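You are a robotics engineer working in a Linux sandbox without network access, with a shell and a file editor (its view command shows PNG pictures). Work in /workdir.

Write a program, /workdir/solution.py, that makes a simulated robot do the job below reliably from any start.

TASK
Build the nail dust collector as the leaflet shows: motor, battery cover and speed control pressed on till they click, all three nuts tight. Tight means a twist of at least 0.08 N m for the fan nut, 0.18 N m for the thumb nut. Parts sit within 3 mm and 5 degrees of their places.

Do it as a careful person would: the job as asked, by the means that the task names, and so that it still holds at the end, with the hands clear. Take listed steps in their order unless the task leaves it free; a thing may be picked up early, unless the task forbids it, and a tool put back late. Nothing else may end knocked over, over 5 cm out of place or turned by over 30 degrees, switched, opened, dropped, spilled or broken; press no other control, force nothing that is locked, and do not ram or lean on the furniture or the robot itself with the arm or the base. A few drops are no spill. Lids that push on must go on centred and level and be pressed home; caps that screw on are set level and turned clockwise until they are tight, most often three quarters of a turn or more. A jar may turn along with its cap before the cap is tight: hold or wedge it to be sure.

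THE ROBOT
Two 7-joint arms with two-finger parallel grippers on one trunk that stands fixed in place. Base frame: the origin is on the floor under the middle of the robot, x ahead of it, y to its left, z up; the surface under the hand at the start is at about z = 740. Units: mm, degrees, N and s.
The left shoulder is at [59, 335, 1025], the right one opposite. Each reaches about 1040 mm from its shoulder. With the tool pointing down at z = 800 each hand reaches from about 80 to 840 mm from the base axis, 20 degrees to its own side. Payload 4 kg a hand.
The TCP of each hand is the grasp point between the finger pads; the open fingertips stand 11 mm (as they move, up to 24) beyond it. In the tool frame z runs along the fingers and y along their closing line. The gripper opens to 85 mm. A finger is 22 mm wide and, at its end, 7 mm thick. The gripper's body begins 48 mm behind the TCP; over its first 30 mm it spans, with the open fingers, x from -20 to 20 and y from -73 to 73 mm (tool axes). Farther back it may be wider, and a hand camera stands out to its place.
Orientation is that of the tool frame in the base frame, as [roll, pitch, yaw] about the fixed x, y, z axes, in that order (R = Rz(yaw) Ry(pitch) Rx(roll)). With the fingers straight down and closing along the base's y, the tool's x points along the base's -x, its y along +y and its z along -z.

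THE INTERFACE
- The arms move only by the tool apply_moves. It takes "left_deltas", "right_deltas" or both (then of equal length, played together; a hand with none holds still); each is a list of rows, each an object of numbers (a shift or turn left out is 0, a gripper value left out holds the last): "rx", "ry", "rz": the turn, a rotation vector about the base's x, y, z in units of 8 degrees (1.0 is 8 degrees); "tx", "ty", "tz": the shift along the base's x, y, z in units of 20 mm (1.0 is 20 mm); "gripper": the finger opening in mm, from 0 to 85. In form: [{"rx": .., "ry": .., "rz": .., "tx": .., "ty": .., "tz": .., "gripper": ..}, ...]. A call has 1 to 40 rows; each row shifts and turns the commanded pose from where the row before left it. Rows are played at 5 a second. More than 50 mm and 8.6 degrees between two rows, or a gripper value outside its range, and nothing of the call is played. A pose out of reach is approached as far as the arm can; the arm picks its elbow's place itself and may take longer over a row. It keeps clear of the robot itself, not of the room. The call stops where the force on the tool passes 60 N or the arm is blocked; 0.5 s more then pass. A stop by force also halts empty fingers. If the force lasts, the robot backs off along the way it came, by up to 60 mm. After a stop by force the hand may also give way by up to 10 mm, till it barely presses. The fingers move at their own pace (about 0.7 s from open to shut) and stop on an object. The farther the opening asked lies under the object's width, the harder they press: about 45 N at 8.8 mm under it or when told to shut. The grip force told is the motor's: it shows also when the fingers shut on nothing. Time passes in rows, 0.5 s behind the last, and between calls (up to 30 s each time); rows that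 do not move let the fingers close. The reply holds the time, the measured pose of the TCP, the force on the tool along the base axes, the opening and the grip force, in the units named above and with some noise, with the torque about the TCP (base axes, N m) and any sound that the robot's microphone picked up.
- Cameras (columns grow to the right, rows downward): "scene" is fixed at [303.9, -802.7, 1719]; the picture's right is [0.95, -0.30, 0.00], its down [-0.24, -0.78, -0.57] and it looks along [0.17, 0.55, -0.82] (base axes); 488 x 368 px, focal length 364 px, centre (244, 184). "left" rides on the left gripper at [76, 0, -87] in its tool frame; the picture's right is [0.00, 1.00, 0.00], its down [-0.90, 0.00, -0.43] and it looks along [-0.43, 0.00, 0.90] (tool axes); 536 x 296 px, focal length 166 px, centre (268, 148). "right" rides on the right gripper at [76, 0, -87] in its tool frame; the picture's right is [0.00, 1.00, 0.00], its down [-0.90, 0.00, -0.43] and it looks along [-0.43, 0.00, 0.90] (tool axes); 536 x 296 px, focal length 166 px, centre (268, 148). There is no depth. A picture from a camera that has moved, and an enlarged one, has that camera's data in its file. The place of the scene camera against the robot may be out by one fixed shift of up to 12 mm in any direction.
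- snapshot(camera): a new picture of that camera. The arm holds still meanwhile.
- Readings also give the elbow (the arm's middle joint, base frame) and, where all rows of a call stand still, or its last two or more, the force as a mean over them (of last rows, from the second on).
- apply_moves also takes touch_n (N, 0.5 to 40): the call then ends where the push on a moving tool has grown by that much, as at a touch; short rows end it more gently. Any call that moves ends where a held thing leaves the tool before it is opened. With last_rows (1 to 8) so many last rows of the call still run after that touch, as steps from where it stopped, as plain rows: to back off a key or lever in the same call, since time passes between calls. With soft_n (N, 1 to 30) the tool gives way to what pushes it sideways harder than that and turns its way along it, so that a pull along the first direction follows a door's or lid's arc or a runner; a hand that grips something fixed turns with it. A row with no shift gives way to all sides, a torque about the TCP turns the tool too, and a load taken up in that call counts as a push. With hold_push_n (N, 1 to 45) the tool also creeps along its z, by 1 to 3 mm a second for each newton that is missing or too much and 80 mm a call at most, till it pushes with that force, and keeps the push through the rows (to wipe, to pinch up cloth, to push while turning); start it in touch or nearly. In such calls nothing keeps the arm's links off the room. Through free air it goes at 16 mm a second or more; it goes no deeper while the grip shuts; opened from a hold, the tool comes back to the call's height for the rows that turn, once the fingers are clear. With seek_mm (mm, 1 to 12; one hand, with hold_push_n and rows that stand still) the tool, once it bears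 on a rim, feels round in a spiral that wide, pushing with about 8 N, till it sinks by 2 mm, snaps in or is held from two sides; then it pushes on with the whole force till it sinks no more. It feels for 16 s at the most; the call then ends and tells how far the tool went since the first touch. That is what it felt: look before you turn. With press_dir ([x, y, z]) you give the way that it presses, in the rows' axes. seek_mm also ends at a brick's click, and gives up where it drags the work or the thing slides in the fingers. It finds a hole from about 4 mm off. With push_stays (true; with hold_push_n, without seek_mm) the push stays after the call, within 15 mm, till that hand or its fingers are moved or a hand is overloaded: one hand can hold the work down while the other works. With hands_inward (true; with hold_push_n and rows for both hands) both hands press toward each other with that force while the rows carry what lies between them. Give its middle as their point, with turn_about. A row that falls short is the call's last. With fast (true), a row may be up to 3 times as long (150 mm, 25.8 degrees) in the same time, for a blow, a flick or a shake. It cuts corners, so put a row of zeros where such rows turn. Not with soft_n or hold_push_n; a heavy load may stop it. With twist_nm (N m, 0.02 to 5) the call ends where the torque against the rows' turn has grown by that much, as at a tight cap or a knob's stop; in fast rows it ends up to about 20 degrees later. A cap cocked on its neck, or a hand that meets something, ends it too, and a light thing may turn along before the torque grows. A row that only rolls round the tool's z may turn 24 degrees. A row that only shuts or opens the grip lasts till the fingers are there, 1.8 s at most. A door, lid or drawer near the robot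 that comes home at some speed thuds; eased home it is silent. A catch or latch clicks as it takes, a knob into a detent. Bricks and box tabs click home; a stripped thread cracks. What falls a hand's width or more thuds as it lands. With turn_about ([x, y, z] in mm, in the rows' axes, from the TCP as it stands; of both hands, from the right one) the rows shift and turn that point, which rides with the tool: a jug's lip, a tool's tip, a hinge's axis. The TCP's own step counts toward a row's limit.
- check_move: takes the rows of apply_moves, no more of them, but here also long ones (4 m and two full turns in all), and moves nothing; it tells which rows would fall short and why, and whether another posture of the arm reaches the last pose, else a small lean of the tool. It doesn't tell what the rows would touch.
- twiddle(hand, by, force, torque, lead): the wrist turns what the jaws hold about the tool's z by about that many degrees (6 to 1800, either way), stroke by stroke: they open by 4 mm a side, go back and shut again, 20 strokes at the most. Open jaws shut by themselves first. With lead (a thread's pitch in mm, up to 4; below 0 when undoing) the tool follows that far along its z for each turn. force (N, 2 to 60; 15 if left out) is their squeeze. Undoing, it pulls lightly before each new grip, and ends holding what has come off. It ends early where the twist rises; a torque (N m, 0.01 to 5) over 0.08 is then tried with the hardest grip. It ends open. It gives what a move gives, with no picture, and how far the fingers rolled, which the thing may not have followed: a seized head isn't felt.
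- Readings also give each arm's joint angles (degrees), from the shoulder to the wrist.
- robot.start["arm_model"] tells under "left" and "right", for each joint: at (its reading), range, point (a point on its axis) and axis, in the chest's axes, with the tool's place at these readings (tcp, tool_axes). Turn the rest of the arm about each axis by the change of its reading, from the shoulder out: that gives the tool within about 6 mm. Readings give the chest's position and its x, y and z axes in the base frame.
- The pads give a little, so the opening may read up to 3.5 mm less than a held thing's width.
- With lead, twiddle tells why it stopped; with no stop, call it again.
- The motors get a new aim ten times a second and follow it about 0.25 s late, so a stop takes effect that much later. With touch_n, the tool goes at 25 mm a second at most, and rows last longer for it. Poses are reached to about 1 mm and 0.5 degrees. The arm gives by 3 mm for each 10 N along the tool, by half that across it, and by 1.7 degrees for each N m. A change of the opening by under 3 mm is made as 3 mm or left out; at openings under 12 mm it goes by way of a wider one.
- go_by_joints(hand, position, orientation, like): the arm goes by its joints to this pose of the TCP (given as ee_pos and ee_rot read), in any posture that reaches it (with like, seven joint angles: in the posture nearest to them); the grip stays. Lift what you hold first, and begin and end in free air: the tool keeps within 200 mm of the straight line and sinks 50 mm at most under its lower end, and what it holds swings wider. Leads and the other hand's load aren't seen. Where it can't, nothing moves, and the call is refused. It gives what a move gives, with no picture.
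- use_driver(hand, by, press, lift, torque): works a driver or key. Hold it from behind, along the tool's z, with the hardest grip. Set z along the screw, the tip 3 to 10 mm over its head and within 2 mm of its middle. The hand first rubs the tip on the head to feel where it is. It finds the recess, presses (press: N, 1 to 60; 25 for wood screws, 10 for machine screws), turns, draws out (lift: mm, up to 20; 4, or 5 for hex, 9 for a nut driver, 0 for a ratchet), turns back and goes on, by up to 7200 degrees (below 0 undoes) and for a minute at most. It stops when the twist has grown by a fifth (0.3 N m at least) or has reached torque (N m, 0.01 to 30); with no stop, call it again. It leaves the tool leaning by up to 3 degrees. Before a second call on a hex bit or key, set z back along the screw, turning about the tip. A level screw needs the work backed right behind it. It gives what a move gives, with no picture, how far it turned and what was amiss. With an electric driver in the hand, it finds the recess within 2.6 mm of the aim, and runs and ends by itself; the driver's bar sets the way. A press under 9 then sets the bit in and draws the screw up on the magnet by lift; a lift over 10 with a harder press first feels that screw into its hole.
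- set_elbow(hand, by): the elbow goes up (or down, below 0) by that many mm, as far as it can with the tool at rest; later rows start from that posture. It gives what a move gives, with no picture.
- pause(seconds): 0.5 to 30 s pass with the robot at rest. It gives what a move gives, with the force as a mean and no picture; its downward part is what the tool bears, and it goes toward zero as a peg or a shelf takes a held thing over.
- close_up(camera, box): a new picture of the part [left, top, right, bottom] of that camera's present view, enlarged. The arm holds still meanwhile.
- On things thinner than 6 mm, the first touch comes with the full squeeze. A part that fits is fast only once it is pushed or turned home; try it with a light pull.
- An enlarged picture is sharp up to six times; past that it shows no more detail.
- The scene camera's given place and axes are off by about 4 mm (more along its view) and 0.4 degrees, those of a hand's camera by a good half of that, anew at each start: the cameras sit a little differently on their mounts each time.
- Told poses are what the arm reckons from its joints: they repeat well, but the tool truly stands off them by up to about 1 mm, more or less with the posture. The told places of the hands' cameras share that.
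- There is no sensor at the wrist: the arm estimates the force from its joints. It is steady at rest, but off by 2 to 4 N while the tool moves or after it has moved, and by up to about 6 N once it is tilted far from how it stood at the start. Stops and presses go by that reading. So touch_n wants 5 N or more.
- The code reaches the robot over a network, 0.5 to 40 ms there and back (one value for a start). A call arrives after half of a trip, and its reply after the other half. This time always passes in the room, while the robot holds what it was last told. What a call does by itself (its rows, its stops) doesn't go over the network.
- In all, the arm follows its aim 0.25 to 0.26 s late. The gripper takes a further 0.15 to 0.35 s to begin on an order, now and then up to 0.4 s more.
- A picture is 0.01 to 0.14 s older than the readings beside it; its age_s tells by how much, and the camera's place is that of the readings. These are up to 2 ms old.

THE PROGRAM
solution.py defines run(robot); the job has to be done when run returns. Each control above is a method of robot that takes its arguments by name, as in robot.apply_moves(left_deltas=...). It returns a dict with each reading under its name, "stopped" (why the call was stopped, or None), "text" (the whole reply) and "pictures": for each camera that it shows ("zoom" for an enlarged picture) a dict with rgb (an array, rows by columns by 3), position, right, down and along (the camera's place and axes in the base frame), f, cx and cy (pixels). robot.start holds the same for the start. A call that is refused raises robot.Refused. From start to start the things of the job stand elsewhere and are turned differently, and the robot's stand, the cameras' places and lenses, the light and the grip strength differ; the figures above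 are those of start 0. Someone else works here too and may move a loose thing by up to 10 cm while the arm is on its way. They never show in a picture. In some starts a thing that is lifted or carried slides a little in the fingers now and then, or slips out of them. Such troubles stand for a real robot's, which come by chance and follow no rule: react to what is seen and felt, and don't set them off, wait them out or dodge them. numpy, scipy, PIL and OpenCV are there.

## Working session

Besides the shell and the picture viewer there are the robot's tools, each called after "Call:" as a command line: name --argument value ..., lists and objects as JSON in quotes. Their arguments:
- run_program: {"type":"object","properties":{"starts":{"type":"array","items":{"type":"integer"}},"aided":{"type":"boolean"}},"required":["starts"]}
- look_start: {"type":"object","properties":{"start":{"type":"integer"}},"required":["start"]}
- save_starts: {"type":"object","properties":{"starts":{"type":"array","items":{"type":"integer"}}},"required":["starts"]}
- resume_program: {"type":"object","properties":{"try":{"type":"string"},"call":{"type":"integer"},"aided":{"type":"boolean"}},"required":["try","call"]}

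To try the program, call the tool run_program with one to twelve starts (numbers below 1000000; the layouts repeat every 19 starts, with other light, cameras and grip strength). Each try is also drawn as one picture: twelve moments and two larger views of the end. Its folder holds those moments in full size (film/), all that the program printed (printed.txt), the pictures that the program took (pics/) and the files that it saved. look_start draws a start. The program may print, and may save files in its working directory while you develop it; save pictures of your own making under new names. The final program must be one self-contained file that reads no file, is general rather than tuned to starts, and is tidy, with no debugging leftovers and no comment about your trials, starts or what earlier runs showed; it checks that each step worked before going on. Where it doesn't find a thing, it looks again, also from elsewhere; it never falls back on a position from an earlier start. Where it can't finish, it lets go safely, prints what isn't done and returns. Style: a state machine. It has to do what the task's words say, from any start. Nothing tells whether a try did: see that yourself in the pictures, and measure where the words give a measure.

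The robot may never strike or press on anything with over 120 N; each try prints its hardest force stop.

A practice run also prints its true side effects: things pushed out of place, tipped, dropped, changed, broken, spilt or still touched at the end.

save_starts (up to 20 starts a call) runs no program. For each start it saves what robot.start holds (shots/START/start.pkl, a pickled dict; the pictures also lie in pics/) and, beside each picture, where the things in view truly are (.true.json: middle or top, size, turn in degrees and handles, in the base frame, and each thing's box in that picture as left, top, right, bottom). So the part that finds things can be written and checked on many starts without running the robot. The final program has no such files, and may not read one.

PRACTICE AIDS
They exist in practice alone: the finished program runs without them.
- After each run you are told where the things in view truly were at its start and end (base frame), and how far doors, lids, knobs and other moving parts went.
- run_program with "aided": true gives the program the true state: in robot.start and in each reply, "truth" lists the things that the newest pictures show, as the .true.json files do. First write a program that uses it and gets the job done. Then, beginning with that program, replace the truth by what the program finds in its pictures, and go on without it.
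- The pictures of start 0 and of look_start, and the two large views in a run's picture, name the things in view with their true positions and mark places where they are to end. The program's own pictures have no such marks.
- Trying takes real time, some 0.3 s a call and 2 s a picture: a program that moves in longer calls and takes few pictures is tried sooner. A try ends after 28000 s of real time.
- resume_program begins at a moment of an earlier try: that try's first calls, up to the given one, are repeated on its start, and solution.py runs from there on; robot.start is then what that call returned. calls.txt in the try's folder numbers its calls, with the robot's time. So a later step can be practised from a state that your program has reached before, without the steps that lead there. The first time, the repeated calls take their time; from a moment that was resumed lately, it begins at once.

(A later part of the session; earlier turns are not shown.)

```bash
cd /workdir && cat src/c_vision.py src/d_arm.py
```

```text
# ----------------------------------------------------------------------------
# Pictures
# ----------------------------------------------------------------------------

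CAMERA = Pose((76, 0, -87), rot_y(-25.47) @ rot_z(90))
CAMERA_F, CAMERA_SIZE = 166.3, vec(536, 296)


def sample(image, pixels):
    """Bilinear look-up at an array of pixel positions."""
    flat = pixels.reshape(-1, 2).astype(np.float32)
    padded = np.zeros((len(flat) // 512 + 1, 512, 2), np.float32)
    padded.reshape(-1, 2)[:len(flat)] = flat
    values = cv2.remap(image, padded, None, cv2.INTER_LINEAR, borderMode=cv2.BORDER_REPLICATE)
    return values.reshape(-1, *image.shape[2:])[:len(flat)].reshape(*pixels.shape[:-1], *image.shape[2:])


@dataclass(eq=False)
class Lens:
    """What has been learned about one hand's camera."""
    mount: Pose = CAMERA
    table_colour: np.ndarray = None


class View:
    """A picture by a hand's camera, with the pose of that hand."""

    def __init__(self, picture, lens, position, opening):
        u, _, vt = np.linalg.svd(np.column_stack([picture[k] for k in ("right", "down", "along")]))
        self.tool = Pose(position, u @ vt @ CAMERA.R.T)
        self.hand = Body(hand_shape(round(opening)), self.tool)
        self.lens = lens
        self.rgb = np.asarray(picture["rgb"])
        self.f = float(picture["f"])
        self.centre = vec(picture["cx"], picture["cy"]) - 0.5
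        self.size = vec(self.rgb.shape[1], self.rgb.shape[0])

    def smooth(self):
        return cv2.GaussianBlur(self.rgb.astype(np.float32), (0, 0), 0.9)

    @property
    def camera(self):
        return self.tool @ self.lens.mount

    def project(self, points):
        local = self.camera.inverse()(points)
        return self.centre + self.f * local[..., :2] / np.maximum(local[..., 2:], 1.0)

    def rays(self, pixels):
        flat = (pixels - self.centre) / self.f
        return np.concatenate([flat, np.ones_like(flat[..., :1])], -1) @ self.camera.R.T

    def inside(self, pixels, margin=0.0):
        return np.all((pixels >= margin) & (pixels <= self.size - 1 - margin), -1)

    def scale(self, point):
        """Pixels to a millimetre at that point."""
        return self.f / max(self.camera.inverse()(point)[2], 20.0)

    def sees(self, points, bodies):
        """Which points are in the picture and hidden neither by the hand nor by those bodies."""
        seen, eye = self.inside(self.project(points), 3), self.camera.p
        for body in (self.hand, *bodies):
            if seen.any() and body.could_hide(points[seen], eye):
                seen[seen] = ~body.hides(points[seen], eye, 1.0)
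        return seen


# ----------------------------------------------------------------------------
# Fitting a model to the edges in pictures
# ----------------------------------------------------------------------------

class Profiles:
    """The change of colour across each visible edge point of a body, `reach` mm to both sides."""

    def __init__(self, view, body, others, reach):
        eye, edges = view.camera.p, body.shape.edges
        points, tangents = body.pose(edges[:, :3]), edges[:, 3:6] @ body.pose.R.T
        across = np.cross(tangents, unit(points - eye))
        beside = unit(across) * edges[:, 6:]
        points = points + beside
        seen = (np.linalg.norm(across, axis=1) > 0.15) & (beside @ body.pose.R[:, 2] > -0.5)
        seen &= ~body.hides(points, eye, -0.8)
        seen[seen] = view.sees(points[seen], others)
        self.seen, self.points, self.across = seen, points[seen], unit(across[seen])
        self.pixel = 1 / view.scale(body.pose.p)
        self.step = self.pixel / 2
        self.middle = math.ceil(reach / self.step) + 3
        self.offsets = np.arange(-self.middle, self.middle + 1) * self.step
        lines = self.points[:, None] + self.across[:, None] * self.offsets[:, None]
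        colours = sum(sample(view.smooth, view.project(lines + tangents[seen, None] * side * self.pixel))
                      for side in (-1.5, 0, 1.5)) / 3
        change = np.linalg.norm(np.gradient(colours, axis=1), axis=2) / self.step
        self.change = change / (colours.mean((1, 2))[:, None] + 25) * max(self.pixel, 0.25)

    def levers(self, frame):
        """How each point's offset grows with the shifts and turns of that frame."""
        points, across = frame.inverse()(self.points), self.across @ frame.R
        return np.hstack([across, np.cross(points, across) * math.pi / 180])

    def nearest(self, reach):
        """The offset of the clearest edge near each point, and how clear it is."""
        rows, change = np.arange(len(self.points)), self.change
        peaks = np.zeros_like(change)
        peaks[:, 1:-1] = change[:, 1:-1] * (change[:, 1:-1] >= np.maximum(change[:, :-2], change[:, 2:]))
        best = np.argmax(np.sqrt(peaks) * np.exp(-0.5 * (self.offsets / reach) ** 2), 1)
        best = np.clip(best, 1, len(self.offsets) - 2)
        before, peak, after = (change[rows, best + k] for k in (-1, 0, 1))
        part = 0.5 * (before - after) / np.minimum(before - 2 * peak + after, -1e-6)
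        return self.offsets[best] + self.step * np.clip(part, -0.5, 0.5), clarity(peaks[rows, best])

    def scores(self, offsets, blur):
        """The summed clarity for each row of trial offsets."""
        spread = cv2.dilate(clarity(self.change), np.ones((1, 2 * int(blur / self.step) + 1), np.uint8))
        index = np.clip(np.rint(offsets / self.step).astype(int) + self.middle, 0, 2 * self.middle)
        return spread[np.arange(len(self.points)), index].sum(1)


def clarity(change):
    return change ** 2 / (change ** 2 + 0.08 ** 2)


def twist_pose(twist):
    return Pose(twist[:3], from_rotvec(twist[3:]))


def solve(levers, offsets, weights, start, noise):
    """Robust least squares that holds the unknowns, now at `start`, to about one."""
    step = np.zeros(len(start))
    for _ in range(4):
        w = weights / (1 + ((offsets - levers @ step) / noise) ** 2)
        w = w * 10 / max(w.sum(), 10) / noise ** 2
        step = np.linalg.solve(levers.T @ (levers * w[:, None]) + np.eye(len(start)),
                               levers.T @ (w * offsets) - start)
    return start + step


@dataclass
class Fit:
    """A fitted pose, the share of the edges that is in view and the share of these that bears it out."""
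    pose: Pose
    support: float = 0.0
    seen: float = 0.0


def fit(views, body, others, play, frame=None):
    """Fits a body that may be off by `play`: shifts and turns along its own or that frame's axes."""
    play, frame = vec(*play), frame or body.pose
    free = np.flatnonzero(play)
    sweep = play * vec(1, 1, 1, *[math.radians(body.shape.radius)] * 3)

    def moved(amounts):
        twist = np.zeros(6)
        twist[free] = amounts * play[free]
        return Body(body.shape, frame @ twist_pose(twist) @ frame.inverse() @ body.pose)

    def measure(amounts, reach):
        found = [Profiles(view, moved(amounts), others, reach) for view in views]
        found = [f for f in found if len(f.points)]
        return found, [f.levers(frame)[:, free] * play[free] for f in found]

    amounts = np.zeros(len(free))
    found, levers = measure(amounts, norm(sweep))
    if sum(len(f.points) for f in found) < 10:
        return Fit(body.pose)
    grain = max(0.7, found[0].pixel, np.prod(2 * sweep[free] / 14) ** (1 / len(free)))
    trials = vec(*itertools.product(*(np.linspace(-1, 1, 2 * round(s / grain) + 1) * (s > grain / 2)
                                      for s in sweep[free])))
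    scores = sum(f.scores(trials @ l.T, grain / 2) for f, l in zip(found, levers))
    amounts = trials[np.argmax(scores * (1 - 0.04 * (trials ** 2).mean(1)))]
    for reach in (1.5 * grain, 1.0, 0.6):
        reach = max(reach, 1.2 * found[0].pixel)
        found, levers = measure(amounts, 2 * reach)
        if not found:
            return Fit(body.pose)
        offsets, clear = (np.concatenate(c) for c in zip(*(f.nearest(reach) for f in found)))
        before, levers = amounts, np.vstack(levers)
        amounts = solve(levers, offsets, clear, before, reach / 2)
    left = offsets - levers @ (amounts - before)
    return Fit(moved(amounts).pose, float(np.mean(clear * (np.abs(left) < reach))),
               len(left) / len(body.shape.edges))


def calibrate(views, housing, others):
    """Corrects the camera's mount from views of the housing; returns the housing's fit."""
    lens, amounts = views[0].lens, np.zeros(9)
    free, play = [0, 1, 5], vec(3, 3, 3, 0.4, 0.4, 0.4, 8, 8, 3)
    poses = [fit([view], housing, others, (9, 9, 0, 0, 0, 3)).pose for view in views]
    mount, start = lens.mount, poses[0]
    for reach in (1.2, 1.0, 0.8, 0.6):
        levers, offsets, clear = [], [], []
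        for view, pose in zip(views, poses):
            found = Profiles(view, Body(housing.shape, pose), others, 2 * reach)
            common = start @ twist_pose(vec(*amounts[6:8] * play[6:8], 0, 0, 0, amounts[8] * play[8]))
            apart = found.points - common(pose.inverse()(found.points))
            offset, weight = found.nearest(reach)
            levers.append(np.hstack([-found.levers(view.camera), found.levers(common)[:, free]]) * play)
            offsets.append(offset + np.sum(apart * found.across, 1))
            clear.append(weight)
        levers, offsets, clear = np.vstack(levers), np.concatenate(offsets), np.concatenate(clear)
        before = amounts
        amounts = solve(levers, offsets, clear, before, reach / 6)
        lens.mount = mount @ twist_pose(amounts[:6] * play[:6])
        poses = [start @ twist_pose(vec(*amounts[6:8] * play[6:8], 0, 0, 0, amounts[8] * play[8]))] * len(views)
    left = offsets - levers @ (amounts - before)
    return Fit(poses[0], float(np.mean(clear * (np.abs(left) < reach))))


# ----------------------------------------------------------------------------
# One arm
# ----------------------------------------------------------------------------

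class Trouble(Exception):
    """Something did not go as planned; the step has to be taken up anew."""


class Slipped(Trouble):
    """The part has left the fingers."""


STILL = {"tx": 0.0}


class Arm:
    """Moves one arm and keeps its readings and its commanded pose."""

    def __init__(self, robot, name):
        self.robot, self.name = robot, name
        self.kinematics = Kinematics(robot.start, name)
        self.lens = Lens()
        self.sounds = []
        self.held_width = None
        self.settled = True
        self._read(robot.start)
        self.command = self.pose

    def _read(self, reply):
        def reading(key):
            return reply[f"{self.name}_{key}"]
        self.pose = Pose(reading("ee_pos"), Rotation.from_euler("xyz", reading("ee_rot"), True).as_matrix())
        self.joints = vec(*reading("joint angles"))
        self.force = float(reading("ft_force")[2])
        self.opening = float(reading("width"))
        self.stopped = str(reply.get("stopped") or "")
        self.text = reply["text"]
        for row in self.text.splitlines():
            if row.startswith("heard:"):
                self.sounds += row[6:].replace(",", " ").split()

    def _call(self, control, goal, **arguments):
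        try:
            self._read(control(**arguments))
        except self.robot.Refused as refusal:
            raise Trouble(f"a move was refused: {refusal}") from refusal
        self.settled = False
        fell_short = "out of reach" in self.text
        self.command = self.pose if self.stopped or fell_short else goal
        if self.held_width and ("left the tool" in self.stopped or self.opening < self.held_width - 3):
            self.held_width = None
            raise Slipped("the part slipped out of the fingers")
        if "limit" in self.stopped or "blocked" in self.stopped:
            raise Trouble("the hand ran into something")
        if fell_short and norm(self.pose.p - goal.p) > 3:
            raise Trouble("a pose was out of reach")

    def _play(self, rows, goal, **options):
        self._call(self.robot.apply_moves, goal, **{f"{self.name}_deltas": rows}, **options)

    def line(self, goal, step=35.0, opening=None, touch=None):
        """A straight move of `step` mm a row; True if it ended at a touch."""
        start = self.command
        shift, turn = goal.p - start.p, to_rotvec(goal.R @ start.R.T)
        count = int(np.clip(math.ceil(max(norm(shift) / step, norm(turn) / 6)), 1, 40))
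        row = dict(zip(("tx", "ty", "tz", "rx", "ry", "rz"),
                       map(float, [*(shift / count / 20), *(turn / count / 8)])))
        if opening is not None:
            row["gripper"] = float(opening)
        self._play([row] * count, goal, **({"touch_n": touch} if touch else {}))
        if "on the row's line" in self.text:
            part = float((self.pose.p - start.p) @ shift / max(shift @ shift, 1e-9))
            self.command = Pose(start.p + shift * part, from_rotvec(turn * part) @ start.R)
        return bool(self.stopped)

    def creep(self, goal):
        """A short, slow way down that also takes out what the hand stands off its commanded pose."""
        aside = (self.command.p - self.pose.p) * vec(1, 1, 0)
        self.line(Pose(goal.p + aside, goal.R @ self.pose.R.T @ self.command.R), step=4)

    def jump(self, goal):
        """Goes through free air by the joints to the goal, leaning if it has to."""
        goal = self.kinematics.within_reach(goal)
        if goal is None:
            raise Trouble("a pose was out of reach")
        *between, last = self.kinematics.path(self.joints, self.kinematics.nearest(goal, self.joints))
        for tool, q in [(self.kinematics.tool(q), q) for q in between] + [(goal, last)]:
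            angles = Rotation.from_matrix(tool.R).as_euler("xyz", True)
            self._call(self.robot.go_by_joints, tool, hand=self.name, position=tool.p.tolist(),
                       orientation=angles.tolist(), like=q.tolist())

    def glide(self, goal):
        """Goes straight through free air to the goal, leaning if it has to."""
        self.line(self.kinematics.within_reach(goal) or goal, step=25)

    def rise(self, height):
        """Goes straight up to at least that height."""
        if self.command.p[2] < height - 2:
            self.glide(self.command.at_height(height))

    def grip(self, opening):
        self.held_width = None
        self._play([{"gripper": float(np.clip(opening, 0, 85))}, STILL], self.command)

    def hold(self, width):
        """Shuts the fingers firmly on a thing of that width."""
        self.grip(width - 10)
        if not max(width - 4.5, 2.5) < self.opening < width + 2.5:
            raise Trouble("the fingers did not close on the part")
        self.held_width = self.opening

    def let_go(self, opening):
        """Takes the load off the hand where it stands and opens the fingers."""
        self.held_width = None
        self.line(self.command.at_height(self.pose.p[2]))
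        self.grip(opening)

    def push(self, force, rows=7):
        """Bears down with that force for a while."""
        self._play([STILL] * rows, self.command, hold_push_n=force)
        self.command = self.command.at_height(self.pose.p[2] - 0.5 * max(self.force, 0.0))

    def roll(self, degrees, sink=0.0, step=24.0, twist=None):
        """Turns clockwise while sinking by that much; returns how far it turned."""
        start, count = self.command, math.ceil(abs(degrees) / step)
        row = {"rz": -degrees / count / 8, "tz": -sink / count / 20}
        goal = Pose(start.p - UP * sink, rot_z(-degrees) @ start.R)
        self._play([row] * count, goal, **({"twist_nm": twist} if twist else {}))
        if not self.stopped:
            return degrees
        return degrees / 2 + wrap(start.yaw - self.pose.yaw - degrees / 2)

    def settle(self):
        """Lets the arm come to rest."""
        if not self.settled:
            self._play([STILL] * 3, self.command)
            self.settled = True

    def picture(self, box):
        self.settle()
        reply = self.robot.close_up(camera=self.name, box=[float(v) for v in box])
        return reply["pictures"]["zoom"]

    def look(self, points, margin=6.0):
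        """An enlarged view of these points and that much around them."""
        self.settle()
        local = (self.pose @ CAMERA).inverse()(points)
        depth = np.maximum(local[:, 2:], 20.0)
        pixels = np.clip(CAMERA_SIZE / 2 + CAMERA_F * local[:, :2] / depth, 0, CAMERA_SIZE)
        low, high = pixels.min(0), pixels.max(0)
        share = ((high - low + 2 * margin * CAMERA_F / np.median(depth)) / CAMERA_SIZE).max()
        half = CAMERA_SIZE * np.clip(share, 1 / 6, 1) / 2
        middle = np.clip((low + high) / 2, half, CAMERA_SIZE - half)
        picture = self.picture([*(middle - half), *(middle + half)])
        return View(picture, self.lens, self.pose.p, self.opening)

    def overview(self):
        """A sharp view of all that lies beyond the fingers, put together from four."""
        tiles = [[self.picture([x, y, x + 180, y + 99]) for x in (88, 268)] for y in (0, 99)]
        whole = dict(tiles[0][0], rgb=np.vstack([np.hstack([t["rgb"] for t in row]) for row in tiles]))
        return View(whole, self.lens, self.pose.p, self.opening)
```

```bash
cd /workdir && cat src/e_plan.py src/f_job.py
```

```text
# ----------------------------------------------------------------------------
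# What is where, and how to move it
# ----------------------------------------------------------------------------

class World:
    """What is known of the things on the table, and how many steps are done."""

    def __init__(self):
        self.known = []
        self.done = 0
        self.area = None

    @property
    def step(self):
        return STEPS[self.done]

    @property
    def housing(self):
        return self.first(HOUSING)

    @property
    def loose(self):
        return [thing for thing in self.known if thing.kind.width]

    def first(self, kind):
        return next((thing for thing in self.known if thing.kind is kind), None)

    def things(self, but=None):
        """All that is known, with the parts that are built in."""
        steps = STEPS[:self.done] if self.housing else ()
        built = [Thing(step.kind, self.housing.pose @ step.place) for step in steps]
        return [thing for thing in self.known + built if thing is not but]

    def lacking(self):
        """The kinds of the things that ought to be on the table and are not known."""
        wanted = [HOUSING, LEAFLET, RACK] + [step.kind for step in STEPS[self.done:]]
        for thing in self.known:
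            wanted.remove(thing.kind)
        return wanted

    def take_stock(self, views, held=None):
        """Forgets what these views show to be gone, and looks in them for what is lacking."""
        for thing in list(self.known):
            if thing is not held and gone(views, thing, self.things(but=thing)):
                self.known.remove(thing)
        for kind in self.lacking():
            found = detect(views, kind, self.things()) if kind is HOUSING or self.housing else None
            if found:
                self.known.append(found)

    def free_spots(self, part):
        """Points amid the things' first places, with the room that the part would have there."""
        low, high = self.area.min_bound, self.area.max_bound
        spots = vec(*itertools.product(np.arange(low[0], high[0], 25), np.arange(low[1], high[1], 25)))
        spots = spots[(spots @ self.area.equations[:, :2].T + self.area.equations[:, 2]).max(1) < -25]
        clouds = np.vstack([thing.cloud[:, :2] for thing in self.things(but=part)])
        room = np.linalg.norm(spots[:, None] - clouds, axis=2).min(1)
        points = level(spots, TABLE + 1)
        inside = [t.shape.distance(t.pose.inverse()(points)) < 0 for t in self.things(but=part)]
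        room[np.any(inside, 0)] = 0
        return spots, room - np.linalg.norm(part.shape.cloud[:, :2], axis=1).max()


class Grasp(Pose):
    """The tool's pose in a part's frame, and the width that the fingers close on."""

    def __init__(self, p, R, width):
        super().__init__(p, R)
        self.width, self.opening = width, round(width + 12)


@dataclass(eq=False)
class Move:
    """One arm takes a part to a goal.

    The goal of a final move is in the housing's frame; any other sets the part
    down where it can be taken better or is out of the way.
    """
    arm: Arm
    part: Thing
    grasp: Grasp
    goal: Pose
    final: bool
    score: float


STROKE = 288.0


def clears_table(tool, opening):
    cloud = hand_shape(round(opening)).cloud
    return np.all(tool(cloud)[:, 2] > TABLE + np.where(cloud[:, 2] < -40, 10.0, 1.3))


def room_for(arm, tool, opening, things):
    """The gap that the hand has at this pose; under zero if it cannot be there."""
    if not arm.kinematics.reaches(tool) or not clears_table(tool, opening):
        return -math.inf
    return Body(hand_shape(opening), tool).gap(things, 14.0)


def ease(arm, tool):
    """A preference for an elbow that is not folded up and a wrist that is not wound round."""
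    q = next(arm.kinematics.postures(tool))
    return -max(q[3] - 115, 0) / 4 - abs(q[4]) / 60 - abs(q[6]) / 100


def upright_grasp(width, tips, spin):
    return Grasp((0, 0, tips + fingertip(width)), tool_down(spin), width)


def leaning_grasp(width, tips, spin, lean, aside, depth):
    """A grasp with the part's axis `depth` up the finger pads and `aside` of their middle."""
    R = tool_down(spin, lean)
    on_pad = vec(-np.sign(lean) * aside, 0, fingertip(width) - depth)
    return Grasp(vec(0, 0, tips + 6) - R @ on_pad, R, width)


def plan_final(world, arm, part, pose):
    """The best move that takes the part from this pose straight to its place, or None."""
    if pose.tilt > 10:
        return None
    step, kind, things = world.step, part.kind, world.things(but=part)

    def rated(tool, opening, least):
        room = room_for(arm, tool, opening, things)
        return room + ease(arm, tool) if room >= least else -math.inf

    grasps = [upright_grasp(kind.width, kind.tips, spin) for spin in kind.spins]
    take, grasp = max(((rated(pose @ g, g.opening, 2.0), g) for g in grasps), key=lambda pair: pair[0])
    place = world.housing.pose @ step.place
    spins = kind.spins
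    if step.screws:
        spins = [arm.kinematics.azimuth(place.p) + STROKE / 2 - (place @ grasp).yaw]
    put, spin = max((rated(place @ upright(0, 0, step.rest, spin) @ grasp, grasp.opening - 6, 0.0), spin)
                    for spin in spins)
    if take + put == -math.inf:
        return None
    return Move(arm, part, grasp, step.place @ upright(0, 0, 0, spin), True, take + put / 4)


def possible_grasps(arm, part, things, to_stand):
    """The grasps that the arm can take, leaning if need be, with their scores, the best first."""
    kind, found = part.kind, []
    alone = [Body(kind.shape, Pose())]
    holds = [(kind.width, kind.tips)] + ([kind.stem] if kind.stem and not to_stand else [])
    leans = range(-130, 131, 5) if part.pose.tilt > 45 else range(-40, 41, 8)
    for hold, spin, lean in itertools.product(holds, kind.spins, leans):
        _, slant, downward = (part.pose.R @ tool_down(spin, lean))[2]
        if abs(slant) > 0.3 or downward > -0.7:
            continue
        for aside, depth in ((0, 9), (3, 7), (6, 5), (0, 5)):
            grasp = leaning_grasp(*hold, spin, lean, aside, depth) if lean else upright_grasp(*hold, spin)
            tool = part.pose @ grasp
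            if not all(clears_table(t, grasp.width) for t in [tool] + [grasp.raised(TABLE)] * to_stand):
                continue
            room = room_for(arm, tool, grasp.opening, things)
            if room >= 2.0 and Body(hand_shape(grasp.opening), grasp).gap(alone) > 0.8:
                steepest = max(180 - tool.tilt, abs(lean) * to_stand)
                drawback = steepest / 8 + 10 * abs(slant) + 8 * (hold is kind.stem)
                found.append((room + ease(arm, tool) + depth / 3 - drawback, grasp))
                break
            if room < -6 or not lean:
                break
    return sorted(found, key=lambda pair: -pair[0])


def plan_set_down(world, arm, part, grasps, attitude, onward):
    """The best move that rests the part in that attitude on a free spot, or None.

    `onward` rates what can be done with it from there, or gives None.
    """
    if not grasps:
        return None
    things, place = world.things(but=part), (world.housing.pose @ world.step.place).p
    spots, rooms = world.free_spots(part)
    merit = np.minimum(rooms, 70) - 0.05 * (np.linalg.norm(spots - part.pose.p[:2], axis=1)
                                            + np.linalg.norm(spots - place[:2], axis=1))
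    moves, tried = [], []
    for index in np.argsort(-merit):
        if rooms[index] < 5 or any(norm(spots[index] - spot) < 40 for spot in tried):
            continue
        tried.append(spots[index])
        options = []
        for (score, grasp), yaw in itertools.product(grasps[:4], range(0, 360, 30)):
            goal = upright(*spots[index], 0, yaw) @ attitude
            room = room_for(arm, goal @ grasp, grasp.opening, things)
            if room >= 6.0 and arm.kinematics.reaches((goal @ grasp).raised(70)):
                options.append(Move(arm, part, grasp, goal, False, score + room + ease(arm, goal @ grasp)))
        best = max(options, key=lambda move: move.score, default=None)
        prospect = onward(best.goal) if best else None
        if prospect is not None:
            best.score += prospect + merit[index] / 10
            moves.append(best)
        if len(moves) == 3:
            break
    return max(moves, key=lambda move: move.score, default=None)


def plan_standing(world, arms, arm, part):
    """Stands the part where a final move can start."""
    def onward(pose):
        moves = [plan_final(world, other, part, pose) for other in arms]
        return max((move.score for move in moves if move), default=None)

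    grasps = possible_grasps(arm, part, world.things(but=part), True)
    return plan_set_down(world, arm, part, grasps, upright(0, 0, TABLE), onward)


def plan_shifting(world, arms, arm, part):
    """Brings a lying part out to where it can be stood up."""
    def onward(pose):
        grasps = [possible_grasps(other, Thing(part.kind, pose), things, True) for other in arms]
        return max((found[0][0] for found in grasps if found), default=None)

    things = world.things(but=part)
    attitude = Pose(UP * part.pose.p[2], part.pose.R)
    return plan_set_down(world, arm, part, possible_grasps(arm, part, things, False), attitude, onward)


def plan_clearing(world, arms, arm, part):
    """Takes a neighbour that is in the way of the part to a free spot."""
    def onward(pose):
        return 0.0 if norm(pose.p - part.pose.p) > 170 else None

    for other in sorted(world.loose, key=lambda thing: norm(thing.pose.p - part.pose.p))[1:4]:
        rest = [thing for thing in world.things(but=part) if thing is not other]
        if any(possible_grasps(any_arm, part, rest, False) for any_arm in arms):
            grasps = possible_grasps(arm, other, world.things(but=other), True)
            move = plan_set_down(world, arm, other, grasps, upright(0, 0, TABLE), onward)
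            if move:
                return move
    return None


def plan_move(world, arms, last_arm):
    """The next move for the present step, or None."""
    pairs = [(arm, part) for part in world.loose if part.kind is world.step.kind for arm in arms]
    for plan in (lambda arm, part: plan_final(world, arm, part, part.pose),
                 functools.partial(plan_standing, world, arms),
                 functools.partial(plan_shifting, world, arms),
                 functools.partial(plan_clearing, world, arms)):
        moves = [move for move in itertools.starmap(plan, pairs) if move]
        if moves:
            return max(moves, key=lambda move: move.score + 2 * (move.arm is last_arm))
    return None


# ----------------------------------------------------------------------------
# The job
# ----------------------------------------------------------------------------

State = enum.Enum("State", "SURVEY CALIBRATE PLAN SIGHT APPROACH GRASP CARRY SET_DOWN INSERT "
                           "PRESS SCREW RELEASE TAMP CHECK RECOVER FINISH END")

ABOVE_ALL = TABLE + 132
SURVEY_HEIGHT = TABLE + 430
STATIONS = ((420, 250), (730, 200), (730, -400), (420, -400))
MORE_STATIONS = ((600, -620), (330, -80), (760, -100), (600, 420), (840, -420), (300, -600), (840, 200))
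MOST_TROUBLES = 8


def ring_search():
    """Level offsets to try, from the middle outward."""
    return [np.zeros(3), *level(np.vstack([ring(0.9, 6), ring(1.8, 10)]), 0)]


class Job:
    """The state machine; each state is a method that returns the next state."""

    def __init__(self, robot):
        self.arms = [Arm(robot, name) for name in HANDS]
        self.world = World()
        self.arm = None
        self.move = None
        self.lost_at = None
        self.troubles = 0
        self.reason = ""

    def run(self):
        state = State.SURVEY
        while state is not State.END:
            try:
                state = getattr(self, state.name.lower())()
            except Trouble as trouble:
                print(f"{state.name.lower()}: {trouble}")
                self.troubles += 1
                self.reason = str(trouble)
                state = State.RECOVER if self.troubles < MOST_TROUBLES else State.FINISH

    # Moving about ------------------------------------------------------------

    @property
    def held(self):
        """The part in the hand at its present pose, or None."""
        if not self.arm.held_width:
            return None
        self.move.part.pose = self.arm.pose @ self.move.grasp.inverse()
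        return self.move.part

    def goal(self):
        """Where the part of the present move is to go."""
        return self.world.housing.pose @ self.move.goal if self.move.final else self.move.goal

    def travel(self, arm, goal):
        """Takes a hand to above the goal: over all things, and round the leaflet."""
        hang = max(25.0, norm(self.move.grasp.p)) if arm.held_width else 25.0
        over = goal.at_height(max(goal.p[2], ABOVE_ALL + hang))
        leaflet = self.world.first(LEAFLET)
        front = leaflet.pose.p[0] - 10 if leaflet else math.inf

        def in_front(pose):
            beyond = pose.p[0] - front - max(pose.p[2] - ABOVE_ALL - hang, 0)
            return pose.shifted(vec(-beyond, 0, 0)) if beyond > 5 else pose

        arm.rise(ABOVE_ALL + hang)
        if in_front(arm.command) is not arm.command:
            arm.glide(in_front(arm.command))
        arm.jump(in_front(over))
        if in_front(over) is not over:
            arm.glide(over)

    def park(self, arm):
        berth = Pose((300, math.copysign(480, arm.kinematics.shoulder[1]), TABLE + 260), tool_down(0))
        if norm(arm.command.p - berth.p) > 20:
            self.travel(arm, berth)

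    def employ(self, arm):
        """Makes way for this arm."""
        for other in self.arms:
            if other is not arm:
                self.park(other)
        self.arm = arm

    # Looking -----------------------------------------------------------------

    def view_from(self, spot):
        """A view of the table from high above a spot, by the nearer hand."""
        self.employ(min(self.arms, key=lambda arm: norm(arm.kinematics.shoulder[:2] - spot)))
        R = tool_down(0, 11)
        self.travel(self.arm, Pose(vec(*spot, SURVEY_HEIGHT) - R @ CAMERA.p, R))
        return self.arm.overview()

    def look_round(self, point):
        """Takes stock of what lies about a point under the hand."""
        around = level(ring(170, 8, point[:2]), TABLE)
        self.world.take_stock([self.arm.look(around)], self.held)

    def locate(self, thing, shift, turn):
        """Fits a thing that should be under the hand, within that shift and turn of its pose."""
        held, view = self.held, self.arm.look(thing.cloud, shift + 4)
        others = self.world.things(but=thing)
        return fit([view], thing, others, thing.play(shift, turn))

    def locate_housing(self):
        """Makes sure of the housing's pose from above it; False if it was not where it had been."""
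        housing = self.world.housing
        found = self.locate(housing, 8, 3)
        if found.support > 0.5 and (found.seen > 0.3 or norm(found.pose.p - housing.pose.p) > 2.5):
            housing.pose = found.pose
        elif found.support <= 0.5 and found.seen > 0.15:
            self.lost_at = housing.pose.p
            self.world.known.remove(housing)
            return False
        return True

    def has_slid(self):
        """Whether the part no longer sits in the fingers as it was taken."""
        part, tool = self.held, self.arm.pose
        near = part.cloud[np.linalg.norm(part.cloud - tool.p, axis=1) < 95]
        found = fit([self.arm.look(near, 10)], part, [], (4, 0.6, 4, 0, 8, 0), tool)
        return False

    # States ------------------------------------------------------------------

    def survey(self):
        """Looks for what is lacking: where it was last, then all over the table."""
        world, views = self.world, []
        rounds = [STATIONS] + [[spot] for spot in MORE_STATIONS]
        if self.lost_at is not None:
            rounds.insert(0, [self.lost_at[:2]])
        self.lost_at = None
        for spots in rounds:
            views += [self.view_from(spot) for spot in spots]
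            world.take_stock(views, self.held)
            if not world.lacking():
                break
        for kind in (HOUSING, world.step.kind):
            if kind in world.lacking() and not world.first(kind):
                raise Trouble(f"the {kind.name} was not found")
        if world.area is None:
            return State.CALIBRATE
        if self.move and self.move.arm.held_width:
            self.employ(self.move.arm)
            return State.CARRY
        return State.PLAN

    def calibrate(self):
        """Each hand looks at the housing from three sides to learn how its camera sits."""
        housing = self.world.housing
        centre = housing.pose(vec(-25, -35, 40))
        for arm in sorted(self.arms, key=lambda arm: arm is not self.arm):
            self.employ(arm)
            views, arm.lens.mount = [], CAMERA
            for turn in (-120, 0, 120):
                R = tool_down(arm.kinematics.azimuth(centre) + turn)
                tool = Pose(centre + UP * 150 - 15 * R[:, 0], R)
                self.travel(arm, arm.kinematics.within_reach(tool, centre) or tool)
                views.append(arm.look(housing.cloud, 12))
            found = calibrate(views, housing, self.world.things(but=housing))
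            if found.support < 0.6:
                arm.lens.mount = CAMERA
                self.world.known.remove(housing)
                raise Trouble("the housing looked different from different sides")
            housing.pose = found.pose
        self.world.area = ConvexHull(np.vstack([thing.cloud[:, :2] for thing in self.world.loose]))
        return State.PLAN

    def plan(self):
        world = self.world
        if world.done == len(STEPS):
            return State.FINISH
        if world.area is None or not world.housing or not world.first(world.step.kind):
            return State.SURVEY
        self.move = plan_move(world, self.arms, self.arm)
        if self.move is None:
            world.known = [thing for thing in world.known if thing.kind is not world.step.kind]
            raise Trouble(f"there was no room to take the {world.step.kind.name}")
        self.employ(self.move.arm)
        blocks_view = self.move.final and self.move.part.shape.radius > 60
        return State.SIGHT if blocks_view else State.APPROACH

    def sight(self):
        """Looks at the place before a part that would hide it is in the hand."""
        self.travel(self.arm, self.goal() @ self.move.grasp)
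        return State.APPROACH if self.locate_housing() else State.SURVEY

    def approach(self):
        """Goes over the part and makes sure that it and its neighbours are still there."""
        part, before = self.move.part, set(self.world.known)
        self.travel(self.arm, part.pose @ self.move.grasp)
        self.look_round(part.pose.p)
        if part not in self.world.known:
            self.lost_at = part.pose.p
        return State.GRASP if set(self.world.known) == before else State.PLAN

    def grasp(self):
        arm, part, grasp = self.arm, self.move.part, self.move.grasp
        tool = part.pose @ grasp
        clear = part.top + 8 - Body(hand_shape(grasp.opening), tool).bottom
        arm.line(tool.raised(clear + 15), step=25, opening=grasp.opening)
        found = self.locate(part, 5, 6)
        if found.support < 0.4:
            self.lost_at = part.pose.p
            self.world.known.remove(part)
            raise Trouble(f"the {part.kind.name} was not where it had been seen")
        part.pose = found.pose
        tool = part.pose @ grasp
        arm.line(tool.raised(clear), step=10)
        if arm.line(tool, step=5, touch=9):
            raise Trouble("the open fingers met something")
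        arm.trim(tool)
        arm.hold(grasp.width)
        grasp.p = grasp(tool.inverse()(arm.pose.p) * vec(1, 0, 1))
        self.has_slid()
        arm.line(arm.command.raised(clear), step=12)
        return State.CARRY

    def carry(self):
        """Takes the part to above its goal; a nut arrives wound back for its first stroke."""
        arm, move = self.arm, self.move
        wind = STROKE / 2 if move.final and self.world.step.screws else 0.0
        self.travel(arm, self.goal() @ upright(0, 0, 0, -wind) @ move.grasp)
        if not move.final:
            return State.SET_DOWN
        if wind:
            arm.roll(-wind)
        return State.INSERT if self.locate_housing() else State.SURVEY

    def set_down(self):
        arm, move = self.arm, self.move
        tool = move.goal @ move.grasp
        arm.line(tool.raised(70), step=25)
        arm.line(tool.raised(15), step=15)
        self.has_slid()
        arm.trim(tool.raised(15))
        arm.line(tool.raised(-5), step=2, touch=6)
        if abs(arm.pose.p[2] - tool.p[2]) > 8:
            raise Trouble("the part did not come down on the table")
        move.part.pose = move.goal
        arm.let_go(move.grasp.opening)
        arm.line(tool.raised(70), step=12)
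        return State.PLAN

    def insert(self):
        """Lowers the part till it bears; where that is on a rim, it tries again beside."""
        arm, step = self.arm, self.world.step
        seat = self.goal() @ self.move.grasp
        arm.line(seat.raised(step.entry + 10), step=20)
        self.has_slid()
        arm.sounds.clear()
        for offset in ring_search():
            tool = seat.shifted(offset)
            arm.line(tool.raised(step.entry + 4), step=10)
            arm.trim(tool.raised(step.entry + 4))
            if step.sinks:
                arm.line(arm.command.raised(-4), step=2, touch=6)
                return State.RELEASE
            if not arm.line(arm.command.at_height(tool.p[2] + step.rest - 7), step=2.5, touch=7):
                raise Trouble("the part met nothing where it should rest")
            if step.rest + 3 < arm.pose.p[2] - seat.p[2] < step.entry - 4:
                arm.push(14)
            if arm.pose.p[2] - seat.p[2] < step.rest + min(3, (step.entry - step.rest) / 2):
                return State.PRESS if step.clicks else State.SCREW if step.screws else State.RELEASE
            arm.line(arm.command.at_height(tool.p[2] + step.entry + 4), step=10)
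        raise Trouble(f"the {step.kind.name} did not go in")

    def press(self):
        """Bears down ever harder till the part clicks."""
        arm = self.arm
        for force in (20, 32, 45):
            if "snap" not in arm.sounds:
                arm.push(force)
        for _ in range(4):
            if "snap" not in arm.sounds and arm.force < 52:
                arm.line(arm.command.raised(-1.5))
                arm.settle()
        if "snap" not in arm.sounds:
            arm.push(3)
            raise Trouble(f"the {self.world.step.kind.name} did not click")
        return State.RELEASE

    def screw(self):
        """Turns the nut stroke by stroke till its twist has stopped the hand twice running."""
        arm, step, width = self.arm, self.world.step, self.move.grasp.width
        start, turned, stops = arm.command.at_height(arm.pose.p[2]), 0.0, 0

        def height():
            return start.p[2] - min(turned / 360, step.rest)

        while turned < (step.rest + 3) * 360:
            brisk = turned < (step.rest - 2.3) * 360
            arm.line(start.at_height(height() - 1.5))
            went = arm.roll(STROKE, STROKE / 360, *((24, 0.45) if brisk else (8, 0.28)))
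            turned += went
            stops = 0 if not arm.stopped else stops + 1 if went < 40 else 1
            if stops >= (2 if turned > (step.rest - 1.2) * 360 else 4):
                return State.RELEASE
            arm.let_go(width + 8)
            arm.roll(-went, arm.command.p[2] - height())
            arm.line(start.at_height(height()))
            arm.hold(width)
        raise Trouble(f"the {step.kind.name} did not get tight")

    def release(self):
        arm, step = self.arm, self.world.step
        if arm.force > 9:
            arm.push(3)
        self.world.known.remove(self.move.part)
        arm.let_go(self.move.grasp.opening - 6 * (not step.sinks))
        arm.line((self.goal() @ self.move.grasp).raised(self.move.part.shape.cloud[:, 2].max() + 15), step=10)
        return State.TAMP if step.sinks else State.CHECK

    def tamp(self):
        """Presses lightly on the part with shut fingers, and feels whether it is down."""
        arm = self.arm
        top = Thing(self.world.step.kind, self.goal()).top + fingertip(0)
        arm.line(arm.command.at_height(top + 22), opening=0)
        arm.grip(0)
        arm.line(arm.command.at_height(top - 6), step=2.5, touch=6)
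        if arm.pose.p[2] > top + 2:
            arm.push(15)
        arm.line(arm.command.at_height(top + 22), step=10)
        return State.CHECK

    def check(self):
        """Looks whether the part sits in its place."""
        world = self.world
        self.arm.rise(ABOVE_ALL + 25)
        world.done += 1
        self.locate_housing()
        world.done -= 1
        if world.housing:
            part = Thing(world.step.kind, self.goal())
            found = self.locate(part, 4, 6)
        print(f"the {world.step.kind.name} is in")
        world.done += 1
        self.troubles, self.move = 0, None
        return State.PLAN

    def recover(self):
        """Gets the hand clear after a trouble, and puts back what it still holds."""
        arm, move, world = self.arm, self.move, self.world
        if arm.held_width and arm.line(arm.command.raised(40), step=5, touch=10):
            arm.let_go(move.grasp.opening - 6)
        if arm.held_width:
            self.move = plan_set_down(world, arm, move.part, [(0.0, move.grasp)], upright(0, 0, TABLE), lambda pose: 0.0)
            if self.move:
                return State.CARRY
        if move:
            self.lost_at = arm.pose.p
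            if move.part in world.known:
                world.known.remove(move.part)
        self.move = None
        arm.rise(ABOVE_ALL + 25)
        return State.SURVEY

    def finish(self):
        for arm in self.arms:
            self.park(arm)
        left = [step.kind.name for step in STEPS[self.world.done:]]
        print(f"Not done: {', '.join(left)} ({self.reason})." if left else "The dust collector is built.")
        return State.END


def run(robot):
    Job(robot).run()
```

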